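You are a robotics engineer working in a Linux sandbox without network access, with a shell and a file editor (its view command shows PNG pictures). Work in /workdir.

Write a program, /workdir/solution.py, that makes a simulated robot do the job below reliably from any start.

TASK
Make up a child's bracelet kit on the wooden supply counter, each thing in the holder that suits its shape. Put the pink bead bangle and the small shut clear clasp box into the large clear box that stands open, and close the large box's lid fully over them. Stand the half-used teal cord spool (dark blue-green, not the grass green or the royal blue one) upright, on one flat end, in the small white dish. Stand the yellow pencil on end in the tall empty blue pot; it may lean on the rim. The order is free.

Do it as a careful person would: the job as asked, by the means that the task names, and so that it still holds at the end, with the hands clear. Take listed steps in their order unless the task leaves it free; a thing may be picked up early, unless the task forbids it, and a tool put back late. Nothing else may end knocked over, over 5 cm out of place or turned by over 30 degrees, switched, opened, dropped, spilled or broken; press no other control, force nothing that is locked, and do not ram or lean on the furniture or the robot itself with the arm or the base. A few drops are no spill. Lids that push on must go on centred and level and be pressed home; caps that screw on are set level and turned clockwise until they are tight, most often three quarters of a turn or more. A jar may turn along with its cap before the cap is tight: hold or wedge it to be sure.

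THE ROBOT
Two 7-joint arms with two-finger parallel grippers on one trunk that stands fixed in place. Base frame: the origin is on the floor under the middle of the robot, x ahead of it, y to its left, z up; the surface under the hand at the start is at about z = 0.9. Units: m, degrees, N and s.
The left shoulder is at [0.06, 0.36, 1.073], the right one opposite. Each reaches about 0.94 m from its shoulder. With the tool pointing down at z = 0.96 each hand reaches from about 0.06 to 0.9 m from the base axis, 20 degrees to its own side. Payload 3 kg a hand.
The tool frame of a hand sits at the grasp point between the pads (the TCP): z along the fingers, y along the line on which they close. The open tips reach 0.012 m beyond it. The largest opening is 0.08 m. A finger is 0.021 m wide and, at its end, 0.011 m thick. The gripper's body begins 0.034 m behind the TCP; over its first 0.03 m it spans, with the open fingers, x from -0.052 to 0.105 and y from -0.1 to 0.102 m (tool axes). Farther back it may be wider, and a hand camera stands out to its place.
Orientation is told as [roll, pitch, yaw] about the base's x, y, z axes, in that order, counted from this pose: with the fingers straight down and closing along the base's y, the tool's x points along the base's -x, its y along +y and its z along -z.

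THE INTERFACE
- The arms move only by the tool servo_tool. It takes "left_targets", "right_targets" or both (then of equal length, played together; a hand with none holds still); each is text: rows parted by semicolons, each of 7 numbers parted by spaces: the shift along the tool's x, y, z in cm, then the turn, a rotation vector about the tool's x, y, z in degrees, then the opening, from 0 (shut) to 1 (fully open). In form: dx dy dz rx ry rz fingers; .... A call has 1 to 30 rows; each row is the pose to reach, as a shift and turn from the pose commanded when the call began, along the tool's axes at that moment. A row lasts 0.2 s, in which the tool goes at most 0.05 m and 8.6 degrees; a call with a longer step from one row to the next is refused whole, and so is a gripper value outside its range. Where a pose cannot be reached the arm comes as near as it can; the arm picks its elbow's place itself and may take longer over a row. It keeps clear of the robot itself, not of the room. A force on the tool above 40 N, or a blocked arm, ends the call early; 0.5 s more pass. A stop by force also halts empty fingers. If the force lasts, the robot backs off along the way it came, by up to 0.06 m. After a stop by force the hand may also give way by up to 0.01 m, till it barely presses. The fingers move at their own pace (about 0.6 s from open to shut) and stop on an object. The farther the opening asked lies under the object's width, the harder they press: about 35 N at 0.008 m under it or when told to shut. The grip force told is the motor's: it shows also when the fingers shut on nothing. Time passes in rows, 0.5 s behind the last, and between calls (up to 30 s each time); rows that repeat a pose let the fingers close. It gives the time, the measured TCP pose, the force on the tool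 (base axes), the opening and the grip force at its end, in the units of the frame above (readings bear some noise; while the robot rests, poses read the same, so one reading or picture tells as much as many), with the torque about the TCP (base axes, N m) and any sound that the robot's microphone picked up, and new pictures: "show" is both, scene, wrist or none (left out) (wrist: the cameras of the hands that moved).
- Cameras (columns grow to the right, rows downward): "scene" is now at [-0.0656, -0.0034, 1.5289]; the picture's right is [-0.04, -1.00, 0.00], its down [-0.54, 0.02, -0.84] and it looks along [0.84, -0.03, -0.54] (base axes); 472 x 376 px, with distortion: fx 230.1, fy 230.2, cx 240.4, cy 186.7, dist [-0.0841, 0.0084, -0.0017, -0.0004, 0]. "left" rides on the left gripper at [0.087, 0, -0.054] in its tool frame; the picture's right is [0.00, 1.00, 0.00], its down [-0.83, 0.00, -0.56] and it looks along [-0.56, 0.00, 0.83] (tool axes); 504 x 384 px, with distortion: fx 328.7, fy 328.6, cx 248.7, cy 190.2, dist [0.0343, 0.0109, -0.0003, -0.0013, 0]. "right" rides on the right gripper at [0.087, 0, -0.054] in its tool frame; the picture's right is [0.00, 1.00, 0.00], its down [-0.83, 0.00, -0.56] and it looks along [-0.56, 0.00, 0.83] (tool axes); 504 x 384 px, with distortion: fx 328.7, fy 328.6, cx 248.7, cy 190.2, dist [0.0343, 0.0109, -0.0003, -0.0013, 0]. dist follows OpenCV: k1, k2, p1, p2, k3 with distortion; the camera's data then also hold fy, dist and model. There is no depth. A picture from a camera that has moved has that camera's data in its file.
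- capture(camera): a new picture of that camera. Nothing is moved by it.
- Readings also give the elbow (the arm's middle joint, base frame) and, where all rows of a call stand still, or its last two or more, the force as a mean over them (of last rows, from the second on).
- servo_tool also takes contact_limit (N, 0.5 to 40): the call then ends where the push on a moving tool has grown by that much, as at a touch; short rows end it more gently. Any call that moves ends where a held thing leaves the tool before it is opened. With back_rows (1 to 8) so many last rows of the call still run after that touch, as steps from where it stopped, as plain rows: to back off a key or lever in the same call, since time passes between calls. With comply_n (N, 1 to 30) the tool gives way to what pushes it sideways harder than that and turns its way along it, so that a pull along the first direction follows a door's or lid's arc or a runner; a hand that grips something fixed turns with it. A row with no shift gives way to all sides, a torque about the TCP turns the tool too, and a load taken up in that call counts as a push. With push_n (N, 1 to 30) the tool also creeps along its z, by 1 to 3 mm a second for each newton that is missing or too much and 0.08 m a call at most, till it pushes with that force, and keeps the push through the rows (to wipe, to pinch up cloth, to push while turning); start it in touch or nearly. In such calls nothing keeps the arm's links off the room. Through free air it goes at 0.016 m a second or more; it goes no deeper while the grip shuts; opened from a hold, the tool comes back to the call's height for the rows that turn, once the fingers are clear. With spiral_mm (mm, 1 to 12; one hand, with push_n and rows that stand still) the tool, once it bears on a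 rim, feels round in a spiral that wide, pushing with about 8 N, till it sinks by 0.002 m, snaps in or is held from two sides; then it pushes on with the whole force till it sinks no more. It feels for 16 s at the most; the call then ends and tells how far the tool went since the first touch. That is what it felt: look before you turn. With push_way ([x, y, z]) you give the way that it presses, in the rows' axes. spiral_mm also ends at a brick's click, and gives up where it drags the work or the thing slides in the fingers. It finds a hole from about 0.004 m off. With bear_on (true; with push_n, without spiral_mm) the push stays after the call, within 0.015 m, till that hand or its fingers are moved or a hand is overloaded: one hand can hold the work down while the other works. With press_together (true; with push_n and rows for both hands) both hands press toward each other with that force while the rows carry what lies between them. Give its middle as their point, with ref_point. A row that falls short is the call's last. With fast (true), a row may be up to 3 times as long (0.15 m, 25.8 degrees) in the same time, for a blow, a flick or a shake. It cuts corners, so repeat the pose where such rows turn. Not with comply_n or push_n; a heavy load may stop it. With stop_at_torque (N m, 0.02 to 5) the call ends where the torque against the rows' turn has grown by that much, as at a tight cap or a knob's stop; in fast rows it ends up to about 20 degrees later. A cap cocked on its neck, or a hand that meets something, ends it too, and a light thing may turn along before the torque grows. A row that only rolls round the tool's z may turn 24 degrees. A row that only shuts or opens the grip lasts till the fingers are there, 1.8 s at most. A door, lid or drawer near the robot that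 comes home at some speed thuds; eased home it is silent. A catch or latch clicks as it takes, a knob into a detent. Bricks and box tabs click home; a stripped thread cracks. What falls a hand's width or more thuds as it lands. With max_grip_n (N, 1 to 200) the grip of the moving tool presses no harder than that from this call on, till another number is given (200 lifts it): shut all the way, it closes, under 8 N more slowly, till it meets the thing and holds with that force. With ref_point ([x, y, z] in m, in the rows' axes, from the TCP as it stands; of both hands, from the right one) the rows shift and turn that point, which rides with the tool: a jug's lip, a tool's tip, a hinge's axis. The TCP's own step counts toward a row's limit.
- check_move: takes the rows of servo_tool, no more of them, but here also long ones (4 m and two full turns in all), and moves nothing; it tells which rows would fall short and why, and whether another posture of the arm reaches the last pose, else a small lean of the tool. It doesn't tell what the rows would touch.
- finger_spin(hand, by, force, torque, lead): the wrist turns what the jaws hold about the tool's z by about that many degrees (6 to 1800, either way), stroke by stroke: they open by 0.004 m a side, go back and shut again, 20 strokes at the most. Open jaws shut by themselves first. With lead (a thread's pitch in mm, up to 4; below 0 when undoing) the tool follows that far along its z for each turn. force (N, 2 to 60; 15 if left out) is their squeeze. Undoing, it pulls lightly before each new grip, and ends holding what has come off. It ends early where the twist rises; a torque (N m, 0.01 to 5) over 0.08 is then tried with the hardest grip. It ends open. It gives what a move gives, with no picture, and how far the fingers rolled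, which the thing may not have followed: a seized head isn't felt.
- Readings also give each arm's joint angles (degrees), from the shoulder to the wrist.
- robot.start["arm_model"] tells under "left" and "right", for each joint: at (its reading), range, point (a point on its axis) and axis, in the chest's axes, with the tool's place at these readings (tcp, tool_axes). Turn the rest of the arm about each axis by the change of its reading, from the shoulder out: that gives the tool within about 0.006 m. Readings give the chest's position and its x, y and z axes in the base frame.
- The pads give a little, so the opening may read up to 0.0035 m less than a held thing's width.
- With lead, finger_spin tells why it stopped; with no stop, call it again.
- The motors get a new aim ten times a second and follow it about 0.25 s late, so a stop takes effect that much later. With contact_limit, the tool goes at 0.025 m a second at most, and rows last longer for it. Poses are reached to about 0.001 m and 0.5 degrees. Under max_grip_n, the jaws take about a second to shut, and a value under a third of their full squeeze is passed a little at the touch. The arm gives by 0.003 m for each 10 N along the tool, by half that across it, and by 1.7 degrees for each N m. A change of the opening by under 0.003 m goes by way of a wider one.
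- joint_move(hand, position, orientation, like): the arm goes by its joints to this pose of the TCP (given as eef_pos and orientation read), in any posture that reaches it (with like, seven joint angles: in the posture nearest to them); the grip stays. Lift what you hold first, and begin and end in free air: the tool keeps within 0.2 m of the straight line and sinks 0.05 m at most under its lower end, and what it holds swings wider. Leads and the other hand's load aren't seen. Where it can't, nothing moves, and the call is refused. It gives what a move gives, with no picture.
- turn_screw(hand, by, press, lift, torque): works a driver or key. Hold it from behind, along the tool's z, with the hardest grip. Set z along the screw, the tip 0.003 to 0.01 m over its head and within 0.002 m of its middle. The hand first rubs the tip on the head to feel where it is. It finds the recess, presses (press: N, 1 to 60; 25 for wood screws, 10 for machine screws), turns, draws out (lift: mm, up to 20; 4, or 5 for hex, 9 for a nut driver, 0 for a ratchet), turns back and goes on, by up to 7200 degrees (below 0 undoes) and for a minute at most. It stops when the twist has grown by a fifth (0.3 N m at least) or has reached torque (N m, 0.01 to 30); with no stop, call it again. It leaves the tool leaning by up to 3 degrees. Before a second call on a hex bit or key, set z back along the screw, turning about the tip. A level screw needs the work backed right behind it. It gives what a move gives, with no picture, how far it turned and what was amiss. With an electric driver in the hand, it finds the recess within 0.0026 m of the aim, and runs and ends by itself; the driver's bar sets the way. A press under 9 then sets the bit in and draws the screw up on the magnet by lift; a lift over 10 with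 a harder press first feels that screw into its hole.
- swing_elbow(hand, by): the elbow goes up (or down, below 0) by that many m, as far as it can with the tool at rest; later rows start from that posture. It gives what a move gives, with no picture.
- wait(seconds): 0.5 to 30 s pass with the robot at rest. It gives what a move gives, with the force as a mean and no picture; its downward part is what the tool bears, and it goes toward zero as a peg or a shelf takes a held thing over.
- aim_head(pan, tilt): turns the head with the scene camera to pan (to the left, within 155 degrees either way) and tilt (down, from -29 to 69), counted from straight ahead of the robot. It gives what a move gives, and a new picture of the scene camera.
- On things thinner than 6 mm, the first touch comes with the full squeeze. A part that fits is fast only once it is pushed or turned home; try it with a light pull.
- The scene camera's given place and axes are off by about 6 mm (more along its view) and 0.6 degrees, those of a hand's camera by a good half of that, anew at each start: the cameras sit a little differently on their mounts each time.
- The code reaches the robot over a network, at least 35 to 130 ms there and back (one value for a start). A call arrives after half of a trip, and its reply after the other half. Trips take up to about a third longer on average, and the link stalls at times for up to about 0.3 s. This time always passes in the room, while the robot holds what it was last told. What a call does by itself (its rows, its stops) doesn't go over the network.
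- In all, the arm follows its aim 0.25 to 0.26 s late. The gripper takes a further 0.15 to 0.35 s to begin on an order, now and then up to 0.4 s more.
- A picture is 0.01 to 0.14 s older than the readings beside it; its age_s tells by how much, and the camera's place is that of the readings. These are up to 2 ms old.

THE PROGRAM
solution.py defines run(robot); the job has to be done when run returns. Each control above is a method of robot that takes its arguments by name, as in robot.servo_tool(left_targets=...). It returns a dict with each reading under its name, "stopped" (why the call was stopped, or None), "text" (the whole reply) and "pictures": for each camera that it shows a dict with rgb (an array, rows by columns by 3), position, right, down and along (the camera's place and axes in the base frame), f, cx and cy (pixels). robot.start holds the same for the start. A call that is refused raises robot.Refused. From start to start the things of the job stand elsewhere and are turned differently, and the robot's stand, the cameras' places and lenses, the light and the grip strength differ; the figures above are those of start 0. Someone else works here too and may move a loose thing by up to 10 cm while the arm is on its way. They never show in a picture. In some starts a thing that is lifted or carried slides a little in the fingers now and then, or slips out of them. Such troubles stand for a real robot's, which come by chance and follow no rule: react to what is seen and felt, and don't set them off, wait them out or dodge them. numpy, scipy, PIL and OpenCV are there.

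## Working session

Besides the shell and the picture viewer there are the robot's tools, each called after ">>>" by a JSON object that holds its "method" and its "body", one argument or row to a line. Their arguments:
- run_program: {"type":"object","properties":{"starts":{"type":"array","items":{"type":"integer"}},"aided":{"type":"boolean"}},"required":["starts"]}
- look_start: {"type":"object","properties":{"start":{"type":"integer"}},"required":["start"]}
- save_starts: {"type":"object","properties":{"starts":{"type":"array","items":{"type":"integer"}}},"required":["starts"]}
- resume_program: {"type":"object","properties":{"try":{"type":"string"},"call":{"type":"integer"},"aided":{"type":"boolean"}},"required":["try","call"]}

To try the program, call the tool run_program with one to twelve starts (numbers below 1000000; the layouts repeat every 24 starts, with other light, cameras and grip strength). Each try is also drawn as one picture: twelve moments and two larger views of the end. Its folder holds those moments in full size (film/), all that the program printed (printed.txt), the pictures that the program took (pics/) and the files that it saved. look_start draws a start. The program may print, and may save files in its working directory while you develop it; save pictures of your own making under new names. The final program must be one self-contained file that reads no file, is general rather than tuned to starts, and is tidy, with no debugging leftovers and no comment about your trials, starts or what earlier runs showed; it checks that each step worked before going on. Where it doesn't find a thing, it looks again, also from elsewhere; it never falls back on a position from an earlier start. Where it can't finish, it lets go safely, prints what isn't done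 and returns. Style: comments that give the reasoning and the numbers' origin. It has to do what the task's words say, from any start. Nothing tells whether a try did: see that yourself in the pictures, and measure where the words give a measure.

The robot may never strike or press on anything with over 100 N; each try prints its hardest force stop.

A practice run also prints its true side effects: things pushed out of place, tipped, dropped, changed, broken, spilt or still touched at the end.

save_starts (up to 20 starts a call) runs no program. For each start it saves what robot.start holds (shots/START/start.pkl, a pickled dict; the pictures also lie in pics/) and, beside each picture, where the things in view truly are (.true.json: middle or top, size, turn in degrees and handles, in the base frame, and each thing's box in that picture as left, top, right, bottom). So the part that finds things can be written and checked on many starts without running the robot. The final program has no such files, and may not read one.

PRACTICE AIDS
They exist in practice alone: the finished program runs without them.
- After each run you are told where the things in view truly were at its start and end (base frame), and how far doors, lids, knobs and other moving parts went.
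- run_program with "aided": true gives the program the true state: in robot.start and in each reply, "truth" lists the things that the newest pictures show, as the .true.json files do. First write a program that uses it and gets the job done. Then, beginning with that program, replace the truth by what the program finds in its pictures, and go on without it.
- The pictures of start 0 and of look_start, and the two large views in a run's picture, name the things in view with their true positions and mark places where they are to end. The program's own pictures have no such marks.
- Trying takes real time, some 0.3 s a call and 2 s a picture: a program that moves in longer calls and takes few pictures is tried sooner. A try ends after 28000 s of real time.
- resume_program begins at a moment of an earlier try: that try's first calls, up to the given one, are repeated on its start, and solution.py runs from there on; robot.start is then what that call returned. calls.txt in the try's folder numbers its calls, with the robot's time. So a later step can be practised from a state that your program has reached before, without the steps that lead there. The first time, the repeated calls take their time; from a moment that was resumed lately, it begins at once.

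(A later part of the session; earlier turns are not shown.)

View /workdir/runs/043_start1220/film.png

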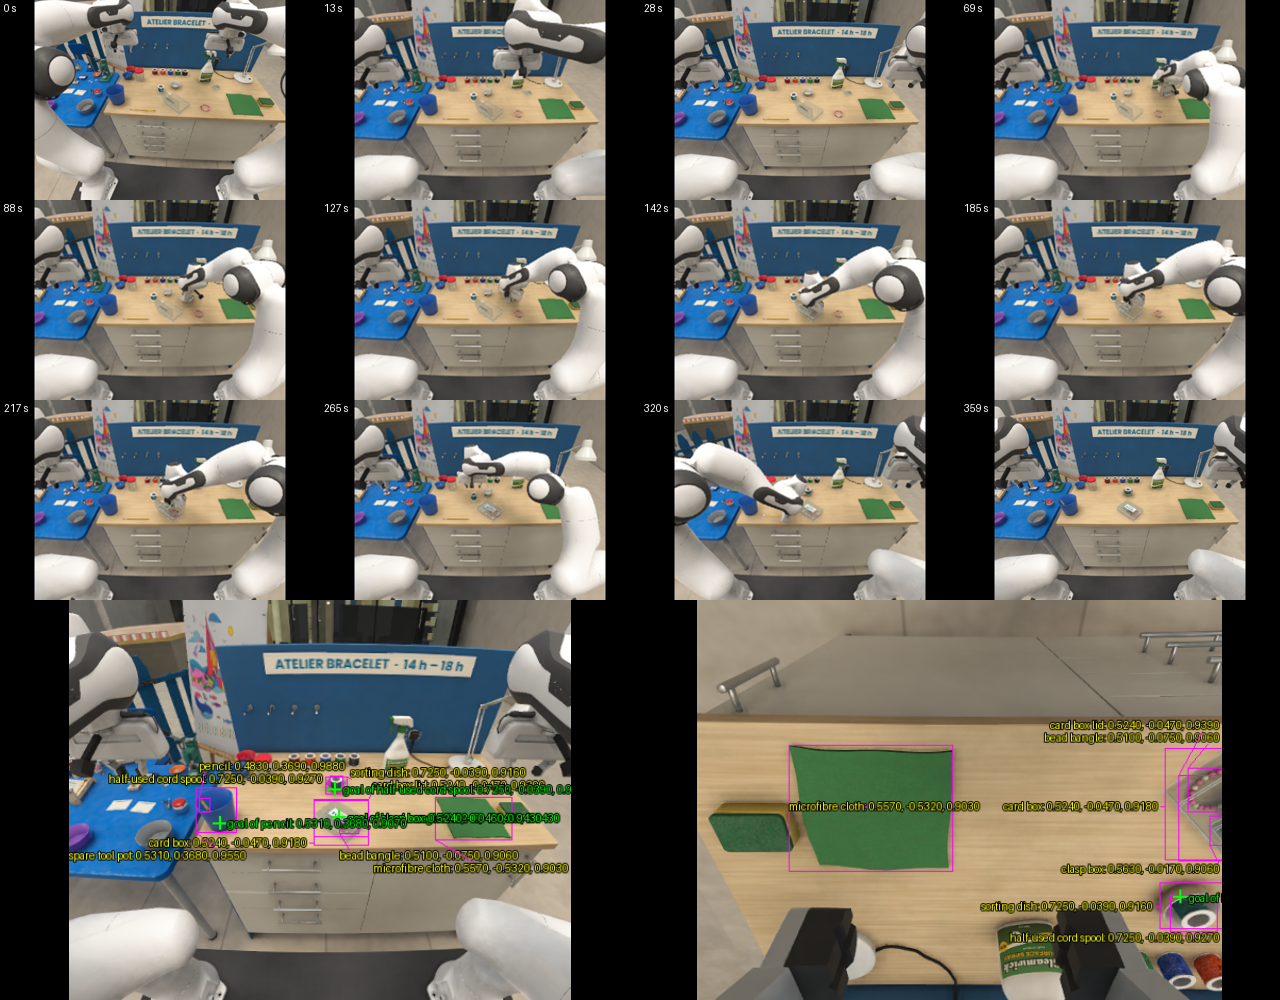

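>>> {"method": "run_program", "body": {
  "starts": [5001,5002,5003,5004,5005,5006,5007,5008,5009,5010,5011,5012]
}}

```text
start 5001: the program ran to its end; ended at 412 s after 165 calls; force stops 0; side effects: none; picture: runs/044_start5001/film.png
truly, at the start (base frame, m): bead bangle middle [0.558, -0.269, 0.904], turned 37.0 degrees; card box middle [0.738, -0.321, 0.918], turned 92.0 degrees; clasp box middle [0.893, -0.575, 0.904], turned -81.0 degrees; card box lid middle [0.67, -0.324, 0.991], turned to 100.1 degrees (shut 0.0, open 170.0); half-used cord spool middle [0.717, -0.002, 0.923], turned 66.0 degrees; sorting dish middle [0.927, -0.184, 0.916], turned 178.0 degrees; pencil middle [0.569, 0.13, 0.904], turned 89.0 degrees; spare tool pot middle [0.685, 0.203, 0.955], turned -72.0 degrees; microfibre cloth middle [0.657, -0.582, 0.903]; spray bottle trigger middle [0.914, -0.304, 1.125], turned to -0.0 degrees (shut 0.0, open 20.0); bead jar lid middle [0.9, 0.21, 0.994], turned -90.0 degrees
truly, at the end (base frame, m): bead bangle middle [0.748, -0.354, 0.906], turned 5.0 degrees; card box middle [0.74, -0.321, 0.918], turned 92.0 degrees; clasp box middle [0.748, -0.274, 0.906], turned -178.0 degrees; card box lid middle [0.74, -0.321, 0.939], turned to -0.0 degrees (shut 0.0, open 170.0); half-used cord spool middle [0.929, -0.187, 0.927], turned 57.0 degrees; sorting dish middle [0.927, -0.184, 0.916], turned 178.0 degrees; pencil middle [0.639, 0.2, 0.987], turned 3.0 degrees; spare tool pot middle [0.685, 0.203, 0.955], turned -72.0 degrees
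truly, parts that move: card box lid turns from 0 (shut) to 170 (open) degrees: 100.1 at the start, -0 to 100.2 on the way, -0 at the end; spray bottle trigger turns from 0 (shut) to 20 (open) degrees: -0 at the start, -0 to -0 on the way, -0 at the end; clasp box lid turns from 0 (shut) to 170 (open) degrees: -0 at the start, -0 to 0.1 on the way, -0 at the end; top supply unit drawer slides from 0 (shut) to 475 (open) mm: 0 at the start, 0 to 0 on the way, 0 at the end; second supply unit drawer slides from 0 (shut) to 475 (open) mm: 0 at the start, 0 to 0 on the way, 0 at the end
The kit is made up.

start 5002: the program ran to its end; ended at 321 s after 134 calls; force stops 0; side effects: none; picture: runs/044_start5002/film.png
truly, at the start (base frame, m): bead bangle middle [0.526, -0.398, 0.904], turned 33.0 degrees; card box middle [0.624, -0.214, 0.918], turned 29.0 degrees; clasp box middle [0.756, -0.405, 0.904], turned -96.0 degrees; card box lid middle [0.59, -0.155, 0.991], turned to 100.1 degrees (shut 0.0, open 170.0); half-used cord spool middle [0.699, 0.143, 0.923], turned -73.0 degrees; sorting dish middle [0.797, 0.029, 0.916], turned 91.0 degrees; pencil middle [0.53, 0.157, 0.904], turned 83.0 degrees; spare tool pot middle [0.651, 0.291, 0.955], turned -173.0 degrees; spray bottle trigger middle [0.864, -0.304, 1.125], turned to -0.0 degrees (shut 0.0, open 20.0); spray bottle middle [0.87, -0.34, 1.035], turned -80.0 degrees; clasp box lid middle [0.755, -0.405, 0.912], turned to -0.0 degrees (shut 0.0, open 170.0); lobster clasp middle [0.743, -0.428, 0.903], turned -88.0 degrees; lobster clasp middle [0.754, -0.428, 0.903], turned 76.0 degrees; bead jar lid middle [0.85, 0.21, 0.994], turned -90.0 degrees
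truly, at the end (base frame, m): bead bangle middle [0.603, -0.238, 0.906], turned 49.0 degrees; card box middle [0.624, -0.215, 0.918], turned 29.0 degrees; clasp box middle [0.671, -0.196, 0.906], turned -61.0 degrees; card box lid middle [0.624, -0.214, 0.939], turned to -0.0 degrees (shut 0.0, open 170.0); half-used cord spool middle [0.797, 0.03, 0.927], turned -96.0 degrees; sorting dish middle [0.797, 0.029, 0.916], turned 91.0 degrees; pencil middle [0.606, 0.289, 0.987], turned -9.0 degrees; spare tool pot middle [0.651, 0.291, 0.955], turned -173.0 degrees
truly, parts that move: card box lid turns from 0 (shut) to 170 (open) degrees: 100.1 at the start, -0 to 100.2 on the way, -0 at the end; spray bottle trigger turns from 0 (shut) to 20 (open) degrees: -0 at the start, -0 to -0 on the way, -0 at the end; clasp box lid turns from 0 (shut) to 170 (open) degrees: -0 at the start, -0 to -0 on the way, -0 at the end; top supply unit drawer slides from 0 (shut) to 475 (open) mm: 0 at the start, 0 to 0 on the way, 0 at the end; supply cupboard door turns from 0 (shut) to 108 (open) degrees: 0 at the start, 0 to 0 on the way, 0 at the end; second supply unit drawer slides from 0 (shut) to 475 (open) mm: 0 at the start, 0 to 0 on the way, 0 at the end
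The kit is made up.

start 5003: the program ran to its end; ended at 364 s after 159 calls; force stops 0; side effects: none; picture: runs/044_start5003/film.png
truly, at the start (base frame, m): bead bangle middle [0.677, -0.34, 0.904], turned -106.0 degrees; card box middle [0.799, -0.134, 0.918], turned -89.0 degrees; clasp box middle [0.694, -0.214, 0.904], turned -60.0 degrees; card box lid middle [0.867, -0.133, 0.991], turned to 100.1 degrees (shut 0.0, open 170.0); half-used cord spool middle [0.613, 0.091, 0.923], turned -95.0 degrees; sorting dish middle [0.856, 0.054, 0.916], turned 179.0 degrees; pencil middle [0.541, 0.228, 0.904], turned 83.0 degrees; spare tool pot middle [0.688, 0.236, 0.955], turned -9.0 degrees; bead jar lid middle [0.9, 0.21, 0.994], turned -90.0 degrees; bead jar middle [0.9, 0.21, 0.949], turned -90.0 degrees; spray bottle trigger middle [0.914, -0.304, 1.125], turned to -0.0 degrees (shut 0.0, open 20.0); clasp box lid middle [0.694, -0.214, 0.912], turned to -0.0 degrees (shut 0.0, open 170.0)
truly, at the end (base frame, m): bead bangle middle [0.787, -0.165, 0.906], turned -104.0 degrees; card box middle [0.798, -0.134, 0.918], turned -90.0 degrees; clasp box middle [0.789, -0.088, 0.906], turned 0.0 degrees; card box lid middle [0.798, -0.134, 0.939], turned to -0.0 degrees (shut 0.0, open 170.0); half-used cord spool middle [0.854, 0.054, 0.927], turned -144.0 degrees; sorting dish middle [0.856, 0.054, 0.916], turned 179.0 degrees; pencil middle [0.643, 0.234, 0.987], turned 4.0 degrees; spare tool pot middle [0.688, 0.236, 0.955], turned -9.0 degrees
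truly, parts that move: card box lid turns from 0 (shut) to 170 (open) degrees: 100.1 at the start, -0 to 100.2 on the way, -0 at the end; spray bottle trigger turns from 0 (shut) to 20 (open) degrees: -0 at the start, -0 to -0 on the way, -0 at the end; clasp box lid turns from 0 (shut) to 170 (open) degrees: -0 at the start, -0 to -0 on the way, -0 at the end; top supply unit drawer slides from 0 (shut) to 475 (open) mm: 0 at the start, 0 to 0 on the way, 0 at the end; second supply unit drawer slides from 0 (shut) to 475 (open) mm: 0 at the start, 0 to 0 on the way, 0 at the end
The kit is made up.

start 5004: the program ran to its end; ended at 516 s after 196 calls; force stops 0; side effects: none; picture: runs/044_start5004/film.png
truly, at the start (base frame, m): bead bangle middle [0.53, -0.414, 0.904], turned 134.0 degrees; card box middle [0.808, -0.19, 0.918], turned -12.0 degrees; clasp box middle [0.56, -0.123, 0.904], turned -89.0 degrees; card box lid middle [0.823, -0.122, 0.991], turned to 100.1 degrees (shut 0.0, open 170.0); half-used cord spool middle [0.447, 0.132, 0.923], turned -57.0 degrees; sorting dish middle [0.73, 0.042, 0.916], turned 18.0 degrees; pencil middle [0.527, 0.156, 0.904], turned -75.0 degrees; spare tool pot middle [0.656, 0.182, 0.955], turned 79.0 degrees; spray bottle trigger middle [0.814, -0.304, 1.125], turned to -0.0 degrees (shut 0.0, open 20.0); bead jar lid middle [0.8, 0.21, 0.994], turned -90.0 degrees; spray bottle middle [0.82, -0.34, 1.035], turned -80.0 degrees; lobster clasp middle [0.549, -0.147, 0.903], turned -81.0 degrees; lobster clasp middle [0.56, -0.147, 0.903], turned 84.0 degrees; lobster clasp middle [0.572, -0.146, 0.903], turned -104.0 degrees; clasp box lid middle [0.559, -0.123, 0.912], turned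 to -0.0 degrees (shut 0.0, open 170.0); bead jar middle [0.8, 0.21, 0.949], turned -90.0 degrees
truly, at the end (base frame, m): bead bangle middle [0.777, -0.194, 0.906], turned 88.0 degrees; card box middle [0.809, -0.19, 0.918], turned -12.0 degrees; card box lid middle [0.809, -0.189, 0.939], turned to -0.0 degrees (shut 0.0, open 170.0); half-used cord spool middle [0.732, 0.05, 0.927], turned -49.0 degrees; sorting dish middle [0.73, 0.045, 0.916], turned 19.0 degrees; pencil middle [0.61, 0.181, 0.987], turned 172.0 degrees; spare tool pot middle [0.656, 0.182, 0.955], turned 79.0 degrees; microfibre cloth middle [0.557, -0.582, 0.903]
truly, parts that move: card box lid turns from 0 (shut) to 170 (open) degrees: 100.1 at the start, -0 to 104.7 on the way, -0 at the end; spray bottle trigger turns from 0 (shut) to 20 (open) degrees: -0 at the start, -0 to -0 on the way, -0 at the end; clasp box lid turns from 0 (shut) to 170 (open) degrees: -0 at the start, -0 to -0 on the way, -0 at the end; top supply unit drawer slides from 0 (shut) to 475 (open) mm: 0 at the start, 0 to 0 on the way, 0 at the end; second supply unit drawer slides from 0 (shut) to 475 (open) mm: 0 at the start, 0 to 0 on the way, 0 at the end
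The bangle slipped out of the fingers.
The bangle slipped out of the fingers.
The kit is made up.

start 5005: the program ran to its end; ended at 329 s after 141 calls; force stops 0; side effects: none; picture: runs/044_start5005/film.png
truly, at the start (base frame, m): bead bangle middle [0.51, -0.146, 0.904], turned 75.0 degrees; card box middle [0.738, -0.177, 0.918], turned -84.0 degrees; clasp box middle [0.571, -0.33, 0.904], turned -46.0 degrees; card box lid middle [0.806, -0.17, 0.991], turned to 100.1 degrees (shut 0.0, open 170.0); half-used cord spool middle [0.669, 0.102, 0.923], turned 169.0 degrees; sorting dish middle [0.528, 0.136, 0.916], turned -151.0 degrees; pencil middle [0.523, 0.298, 0.904], turned -101.0 degrees; spare tool pot middle [0.698, 0.252, 0.955], turned -68.0 degrees; clasp box lid middle [0.57, -0.33, 0.912], turned to -0.0 degrees (shut 0.0, open 170.0); lobster clasp middle [0.587, -0.347, 0.903], turned 126.0 degrees; lobster clasp middle [0.596, -0.339, 0.903], turned -59.0 degrees; lobster clasp middle [0.58, -0.355, 0.903], turned -38.0 degrees; bead jar lid middle [0.85, 0.21, 0.994], turned -90.0 degrees; bead jar middle [0.85, 0.21, 0.949], turned -90.0 degrees
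truly, at the end (base frame, m): bead bangle middle [0.731, -0.209, 0.906], turned 111.0 degrees; card box middle [0.738, -0.177, 0.918], turned -84.0 degrees; clasp box middle [0.727, -0.131, 0.906], turned 6.0 degrees; card box lid middle [0.738, -0.177, 0.939], turned to -0.0 degrees (shut 0.0, open 170.0); half-used cord spool middle [0.528, 0.136, 0.927], turned 172.0 degrees; sorting dish middle [0.528, 0.136, 0.916], turned -151.0 degrees; pencil middle [0.735, 0.279, 0.987], turned -118.0 degrees; spare tool pot middle [0.698, 0.252, 0.955], turned -68.0 degrees
truly, parts that move: card box lid turns from 0 (shut) to 170 (open) degrees: 100.1 at the start, -0 to 100.2 on the way, -0 at the end; clasp box lid turns from 0 (shut) to 170 (open) degrees: -0 at the start, -0 to -0 on the way, -0 at the end; spray bottle trigger turns from 0 (shut) to 20 (open) degrees: -0 at the start, -0 to -0 on the way, -0 at the end; top supply unit drawer slides from 0 (shut) to 475 (open) mm: 0 at the start, 0 to 0 on the way, 0 at the end; second supply unit drawer slides from 0 (shut) to 475 (open) mm: 0 at the start, 0 to 0 on the way, 0 at the end; dial turns from 0 (shut) to 355 (open) degrees: 0 at the start, 0 to 0 on the way, 0 at the end
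The kit is made up.

start 5006: the program ran to its end; ended at 364 s after 144 calls; force stops 0; side effects: none; picture: runs/044_start5006/film.png
truly, at the start (base frame, m): bead bangle middle [0.693, -0.423, 0.904], turned 10.0 degrees; card box middle [0.627, -0.069, 0.918], turned -178.0 degrees; clasp box middle [0.602, -0.33, 0.904], turned -97.0 degrees; card box lid middle [0.63, -0.138, 0.991], turned to 100.1 degrees (shut 0.0, open 170.0); half-used cord spool middle [0.714, 0.15, 0.923], turned -32.0 degrees; sorting dish middle [0.807, 0.028, 0.916], turned -1.0 degrees; pencil middle [0.524, 0.171, 0.904], turned -78.0 degrees; spare tool pot middle [0.733, 0.335, 0.955], turned 18.0 degrees; clasp box lid middle [0.601, -0.33, 0.912], turned to -0.0 degrees (shut 0.0, open 170.0); spray bottle trigger middle [0.864, -0.304, 1.125], turned to -0.0 degrees (shut 0.0, open 20.0); lobster clasp middle [0.588, -0.352, 0.903], turned -89.0 degrees; lobster clasp middle [0.599, -0.353, 0.903], turned 75.0 degrees; lobster clasp middle [0.61, -0.355, 0.903], turned -112.0 degrees
truly, at the end (base frame, m): bead bangle middle [0.595, -0.061, 0.906], turned -77.0 degrees; card box middle [0.627, -0.069, 0.918], turned -178.0 degrees; clasp box middle [0.672, -0.057, 0.906], turned -87.0 degrees; card box lid middle [0.627, -0.069, 0.939], turned to -0.0 degrees (shut 0.0, open 170.0); half-used cord spool middle [0.808, 0.026, 0.927], turned -71.0 degrees; sorting dish middle [0.807, 0.028, 0.916], turned -1.0 degrees; pencil middle [0.686, 0.332, 0.988], turned 180.0 degrees; spare tool pot middle [0.733, 0.335, 0.955], turned 18.0 degrees
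truly, parts that move: card box lid turns from 0 (shut) to 170 (open) degrees: 100.1 at the start, -0 to 100.2 on the way, -0 at the end; clasp box lid turns from 0 (shut) to 170 (open) degrees: -0 at the start, -0 to -0 on the way, -0 at the end; spray bottle trigger turns from 0 (shut) to 20 (open) degrees: -0 at the start, -0 to -0 on the way, -0 at the end; top supply unit drawer slides from 0 (shut) to 475 (open) mm: 0 at the start, 0 to 0 on the way, 0 at the end; second supply unit drawer slides from 0 (shut) to 475 (open) mm: 0 at the start, 0 to 0 on the way, 0 at the end; dial turns from 0 (shut) to 355 (open) degrees: 0 at the start, 0 to 0 on the way, 0 at the end
The kit is made up.

start 5007: the program ran to its end; ended at 317 s after 134 calls; force stops 0; side effects: none; picture: runs/044_start5007/film.png
truly, at the start (base frame, m): bead bangle middle [0.512, -0.414, 0.904], turned 53.0 degrees; card box middle [0.648, -0.232, 0.918], turned -130.0 degrees; clasp box middle [0.802, -0.537, 0.904], turned 29.0 degrees; card box lid middle [0.7, -0.276, 0.991], turned to 100.1 degrees (shut 0.0, open 170.0); half-used cord spool middle [0.622, -0.013, 0.923], turned 6.0 degrees; sorting dish middle [0.896, -0.007, 0.916], turned -101.0 degrees; pencil middle [0.533, 0.013, 0.904], turned 102.0 degrees; spare tool pot middle [0.723, 0.239, 0.955], turned -176.0 degrees; spray bottle trigger middle [0.864, -0.354, 1.125], turned to -0.0 degrees (shut 0.0, open 20.0); spray bottle middle [0.87, -0.39, 1.035], turned -80.0 degrees; microfibre cloth middle [0.607, -0.632, 0.903]
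truly, at the end (base frame, m): bead bangle middle [0.618, -0.248, 0.906], turned 79.0 degrees; card box middle [0.648, -0.232, 0.918], turned -131.0 degrees; clasp box middle [0.673, -0.191, 0.906], turned -41.0 degrees; card box lid middle [0.648, -0.232, 0.939], turned to -0.0 degrees (shut 0.0, open 170.0); half-used cord spool middle [0.896, -0.005, 0.927], turned 63.0 degrees; sorting dish middle [0.896, -0.007, 0.916], turned -101.0 degrees; pencil middle [0.678, 0.231, 0.987], turned -172.0 degrees; spare tool pot middle [0.723, 0.239, 0.955], turned -176.0 degrees
truly, parts that move: card box lid turns from 0 (shut) to 170 (open) degrees: 100.1 at the start, -0 to 100.2 on the way, -0 at the end; spray bottle trigger turns from 0 (shut) to 20 (open) degrees: -0 at the start, -0 to -0 on the way, -0 at the end; clasp box lid turns from 0 (shut) to 170 (open) degrees: -0 at the start, -0 to -0 on the way, -0 at the end; top supply unit drawer slides from 0 (shut) to 475 (open) mm: 0 at the start, 0 to 0 on the way, 0 at the end; supply cupboard door turns from 0 (shut) to 108 (open) degrees: 0 at the start, 0 to 0 on the way, 0 at the end; second supply unit drawer slides from 0 (shut) to 475 (open) mm: 0 at the start, 0 to 0 on the way, 0 at the end
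The kit is made up.

start 5008: the program ran to its end; ended at 321 s after 135 calls; force stops 0; side effects: none; picture: runs/044_start5008/film.png
truly, at the start (base frame, m): bead bangle middle [0.577, -0.389, 0.904], turned 52.0 degrees; card box middle [0.587, -0.09, 0.918], turned -7.0 degrees; clasp box middle [0.796, -0.346, 0.904], turned 119.0 degrees; card box lid middle [0.595, -0.022, 0.991], turned to 100.1 degrees (shut 0.0, open 170.0); half-used cord spool middle [0.843, 0.126, 0.923], turned 4.0 degrees; sorting dish middle [0.798, -0.078, 0.916], turned -60.0 degrees; pencil middle [0.55, 0.096, 0.904], turned 111.0 degrees; spare tool pot middle [0.619, 0.292, 0.955], turned -153.0 degrees; spray bottle trigger middle [0.914, -0.304, 1.125], turned to -0.0 degrees (shut 0.0, open 20.0); clasp box lid middle [0.797, -0.346, 0.912], turned to -0.0 degrees (shut 0.0, open 170.0); spray bottle middle [0.92, -0.34, 1.035], turned -80.0 degrees; microfibre cloth middle [0.657, -0.582, 0.903]
truly, at the end (base frame, m): bead bangle middle [0.556, -0.096, 0.906], turned 44.0 degrees; card box middle [0.587, -0.09, 0.918], turned -7.0 degrees; clasp box middle [0.634, -0.102, 0.906], turned -97.0 degrees; card box lid middle [0.587, -0.09, 0.939], turned to -0.0 degrees (shut 0.0, open 170.0); half-used cord spool middle [0.798, -0.079, 0.927], turned -30.0 degrees; sorting dish middle [0.798, -0.078, 0.916], turned -60.0 degrees; pencil middle [0.574, 0.297, 0.987], turned -9.0 degrees; spare tool pot middle [0.619, 0.292, 0.955], turned -153.0 degrees
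truly, parts that move: card box lid turns from 0 (shut) to 170 (open) degrees: 100.1 at the start, -0 to 100.2 on the way, -0 at the end; spray bottle trigger turns from 0 (shut) to 20 (open) degrees: -0 at the start, -0 to -0 on the way, -0 at the end; clasp box lid turns from 0 (shut) to 170 (open) degrees: -0 at the start, -0 to -0 on the way, -0 at the end; top supply unit drawer slides from 0 (shut) to 475 (open) mm: 0 at the start, 0 to 0 on the way, 0 at the end; second supply unit drawer slides from 0 (shut) to 475 (open) mm: 0 at the start, 0 to 0 on the way, 0 at the end; supply cupboard door turns from 0 (shut) to 108 (open) degrees: 0 at the start, 0 to 0 on the way, 0 at the end
The kit is made up.

start 5009: the program ran to its end; ended at 320 s after 135 calls; force stops 0; side effects: none; picture: runs/044_start5009/film.png
truly, at the start (base frame, m): bead bangle middle [0.582, -0.201, 0.904], turned 150.0 degrees; card box middle [0.522, 0.017, 0.918], turned -15.0 degrees; clasp box middle [0.535, -0.346, 0.904], turned -147.0 degrees; card box lid middle [0.54, 0.083, 0.991], turned to 100.1 degrees (shut 0.0, open 170.0); half-used cord spool middle [0.716, 0.098, 0.923], turned -34.0 degrees; sorting dish middle [0.845, -0.018, 0.916], turned 74.0 degrees; pencil middle [0.472, 0.235, 0.904], turned 108.0 degrees; spare tool pot middle [0.641, 0.379, 0.955], turned -26.0 degrees; spray bottle trigger middle [0.814, -0.254, 1.125], turned to -0.0 degrees (shut 0.0, open 20.0); bead jar lid middle [0.8, 0.26, 0.994], turned -90.0 degrees; bead jar middle [0.8, 0.26, 0.949], turned -90.0 degrees; clasp box lid middle [0.535, -0.346, 0.912], turned to -0.0 degrees (shut 0.0, open 170.0); spray bottle middle [0.82, -0.29, 1.035], turned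 -80.0 degrees; lobster clasp middle [0.509, -0.35, 0.903], turned -138.0 degrees; lobster clasp middle [0.516, -0.359, 0.903], turned 24.0 degrees
truly, at the end (base frame, m): bead bangle middle [0.489, 0.017, 0.906], turned 149.0 degrees; card box middle [0.522, 0.016, 0.918], turned -15.0 degrees; clasp box middle [0.565, -0.003, 0.906], turned -106.0 degrees; card box lid middle [0.522, 0.017, 0.939], turned to -0.0 degrees (shut 0.0, open 170.0); half-used cord spool middle [0.844, -0.017, 0.927], turned -10.0 degrees; sorting dish middle [0.845, -0.018, 0.916], turned 74.0 degrees; pencil middle [0.595, 0.378, 0.987], turned 3.0 degrees; spare tool pot middle [0.641, 0.379, 0.955], turned -26.0 degrees; microfibre cloth middle [0.557, -0.532, 0.903]
truly, parts that move: card box lid turns from 0 (shut) to 170 (open) degrees: 100.1 at the start, -0 to 100.2 on the way, -0 at the end; spray bottle trigger turns from 0 (shut) to 20 (open) degrees: -0 at the start, -0 to -0 on the way, -0 at the end; clasp box lid turns from 0 (shut) to 170 (open) degrees: -0 at the start, -0 to -0 on the way, -0 at the end; top supply unit drawer slides from 0 (shut) to 475 (open) mm: 0 at the start, 0 to 0 on the way, 0 at the end; second supply unit drawer slides from 0 (shut) to 475 (open) mm: 0 at the start, 0 to 0 on the way, 0 at the end; dial turns from 0 (shut) to 355 (open) degrees: 0 at the start, 0 to 0 on the way, 0 at the end
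The kit is made up.

start 5010: the program ran to its end; ended at 336 s after 141 calls; force stops 0; side effects: none; picture: runs/044_start5010/film.png
truly, at the start (base frame, m): bead bangle middle [0.701, -0.327, 0.904], turned -72.0 degrees; card box middle [0.564, -0.16, 0.918], turned -110.0 degrees; clasp box middle [0.746, -0.126, 0.904], turned 170.0 degrees; card box lid middle [0.628, -0.183, 0.991], turned to 100.1 degrees (shut 0.0, open 170.0); half-used cord spool middle [0.544, 0.009, 0.923], turned 117.0 degrees; sorting dish middle [0.725, 0.053, 0.916], turned 144.0 degrees; pencil middle [0.513, 0.361, 0.904], turned 83.0 degrees; spare tool pot middle [0.643, 0.288, 0.955], turned 15.0 degrees; spray bottle trigger middle [0.864, -0.254, 1.125], turned to -0.0 degrees (shut 0.0, open 20.0); spray bottle middle [0.87, -0.29, 1.035], turned -80.0 degrees; lobster clasp middle [0.721, -0.133, 0.903], turned 156.0 degrees; clasp box lid middle [0.746, -0.126, 0.912], turned to -0.0 degrees (shut 0.0, open 170.0); lobster clasp middle [0.723, -0.121, 0.903], turned -17.0 degrees; lobster clasp middle [0.724, -0.111, 0.903], turned 179.0 degrees; microfibre cloth middle [0.607, -0.532, 0.903]
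truly, at the end (base frame, m): bead bangle middle [0.544, -0.187, 0.906], turned 178.0 degrees; card box middle [0.564, -0.16, 0.918], turned -110.0 degrees; clasp box middle [0.572, -0.113, 0.906], turned -20.0 degrees; card box lid middle [0.564, -0.16, 0.939], turned to -0.0 degrees (shut 0.0, open 170.0); half-used cord spool middle [0.724, 0.054, 0.927], turned 123.0 degrees; sorting dish middle [0.725, 0.053, 0.916], turned 144.0 degrees; pencil middle [0.659, 0.329, 0.986], turned 87.0 degrees; spare tool pot middle [0.643, 0.288, 0.955], turned 15.0 degrees
truly, parts that move: card box lid turns from 0 (shut) to 170 (open) degrees: 100.1 at the start, -0 to 100.2 on the way, -0 at the end; spray bottle trigger turns from 0 (shut) to 20 (open) degrees: -0 at the start, -0 to -0 on the way, -0 at the end; clasp box lid turns from 0 (shut) to 170 (open) degrees: -0 at the start, -0 to -0 on the way, -0 at the end; top supply unit drawer slides from 0 (shut) to 475 (open) mm: 0 at the start, 0 to 0 on the way, 0 at the end; second supply unit drawer slides from 0 (shut) to 475 (open) mm: 0 at the start, 0 to 0 on the way, 0 at the end; dial turns from 0 (shut) to 355 (open) degrees: 0 at the start, 0 to 0 on the way, 0 at the end
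The kit is made up.

start 5011: the program ran to its end; ended at 304 s after 123 calls; force stops 0; side effects: none; picture: runs/044_start5011/film.png
truly, at the start (base frame, m): bead bangle middle [0.542, -0.468, 0.904], turned -67.0 degrees; card box middle [0.574, -0.262, 0.918], turned -109.0 degrees; clasp box middle [0.721, -0.368, 0.904], turned -178.0 degrees; card box lid middle [0.639, -0.285, 0.991], turned to 100.1 degrees (shut 0.0, open 170.0); half-used cord spool middle [0.824, 0.072, 0.923], turned -63.0 degrees; sorting dish middle [0.721, -0.088, 0.916], turned 54.0 degrees; pencil middle [0.495, 0.104, 0.904], turned -97.0 degrees; spare tool pot middle [0.605, 0.25, 0.955], turned 88.0 degrees; bead jar lid middle [0.85, 0.16, 0.994], turned -90.0 degrees; bead jar middle [0.85, 0.16, 0.949], turned -90.0 degrees; clasp box lid middle [0.721, -0.367, 0.912], turned to -0.0 degrees (shut 0.0, open 170.0); bead tub middle [0.875, 0.275, 0.92], turned -90.0 degrees
truly, at the end (base frame, m): bead bangle middle [0.554, -0.289, 0.906], turned -8.0 degrees; card box middle [0.574, -0.262, 0.918], turned -109.0 degrees; clasp box middle [0.578, -0.216, 0.906], turned -19.0 degrees; card box lid middle [0.574, -0.262, 0.939], turned to -0.0 degrees (shut 0.0, open 170.0); half-used cord spool middle [0.881, 0.048, 0.923], turned -58.0 degrees; sorting dish middle [0.721, -0.088, 0.916], turned 54.0 degrees; pencil middle [0.559, 0.251, 0.988], turned 174.0 degrees; spare tool pot middle [0.605, 0.25, 0.955], turned 88.0 degrees
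truly, parts that move: card box lid turns from 0 (shut) to 170 (open) degrees: 100.1 at the start, -0 to 100.2 on the way, -0 at the end; clasp box lid turns from 0 (shut) to 170 (open) degrees: -0 at the start, -0 to -0 on the way, -0 at the end; spray bottle trigger turns from 0 (shut) to 20 (open) degrees: -0 at the start, -0 to -0 on the way, -0 at the end; top supply unit drawer slides from 0 (shut) to 475 (open) mm: 0 at the start, 0 to 0 on the way, 0 at the end; supply cupboard door turns from 0 (shut) to 108 (open) degrees: 0 at the start, 0 to 0 on the way, 0 at the end; second supply unit drawer slides from 0 (shut) to 475 (open) mm: 0 at the start, 0 to 0 on the way, 0 at the end
Not done: the spool does not stand in the dish.

start 5012: the program ran to its end; ended at 391 s after 165 calls; force stops 0; side effects: none; picture: runs/044_start5012/film.png
truly, at the start (base frame, m): bead bangle middle [0.503, -0.242, 0.904], turned -96.0 degrees; card box middle [0.524, -0.046, 0.918], turned 47.0 degrees; clasp box middle [0.734, -0.369, 0.904], turned -72.0 degrees; card box lid middle [0.474, 0.0, 0.991], turned to 100.1 degrees (shut 0.0, open 170.0); half-used cord spool middle [0.665, 0.072, 0.923], turned 95.0 degrees; sorting dish middle [0.725, -0.039, 0.916], turned 115.0 degrees; pencil middle [0.456, 0.18, 0.904], turned -90.0 degrees; spare tool pot middle [0.531, 0.368, 0.955], turned -154.0 degrees; spray bottle trigger middle [0.814, -0.254, 1.125], turned to -0.0 degrees (shut 0.0, open 20.0); spray bottle middle [0.82, -0.29, 1.035], turned -80.0 degrees; bead jar lid middle [0.8, 0.26, 0.994], turned -90.0 degrees; clasp box lid middle [0.733, -0.369, 0.912], turned to -0.0 degrees (shut 0.0, open 170.0); lobster clasp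 middle [0.73, -0.396, 0.903], turned -63.0 degrees; lobster clasp middle [0.74, -0.391, 0.903], turned 99.0 degrees; lobster clasp middle [0.752, -0.388, 0.903], turned -86.0 degrees; bead jar middle [0.8, 0.26, 0.949], turned -90.0 degrees
truly, at the end (base frame, m): bead bangle middle [0.509, -0.077, 0.906], turned -80.0 degrees; card box middle [0.524, -0.046, 0.918], turned 47.0 degrees; clasp box middle [0.561, -0.017, 0.906], turned -43.0 degrees; card box lid middle [0.524, -0.046, 0.939], turned to -0.0 degrees (shut 0.0, open 170.0); half-used cord spool middle [0.726, -0.039, 0.927], turned 95.0 degrees; sorting dish middle [0.725, -0.039, 0.916], turned 115.0 degrees; pencil middle [0.562, 0.334, 0.988], turned -45.0 degrees; spare tool pot middle [0.531, 0.368, 0.955], turned -154.0 degrees; microfibre cloth middle [0.557, -0.532, 0.903]
truly, parts that move: card box lid turns from 0 (shut) to 170 (open) degrees: 100.1 at the start, -0 to 100.2 on the way, -0 at the end; spray bottle trigger turns from 0 (shut) to 20 (open) degrees: -0 at the start, -0 to -0 on the way, -0 at the end; clasp box lid turns from 0 (shut) to 170 (open) degrees: -0 at the start, -0 to 0.1 on the way, -0 at the end; top supply unit drawer slides from 0 (shut) to 475 (open) mm: 0 at the start, 0 to 0 on the way, 0 at the end; second supply unit drawer slides from 0 (shut) to 475 (open) mm: 0 at the start, 0 to 0 on the way, 0 at the end
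The kit is made up.
```

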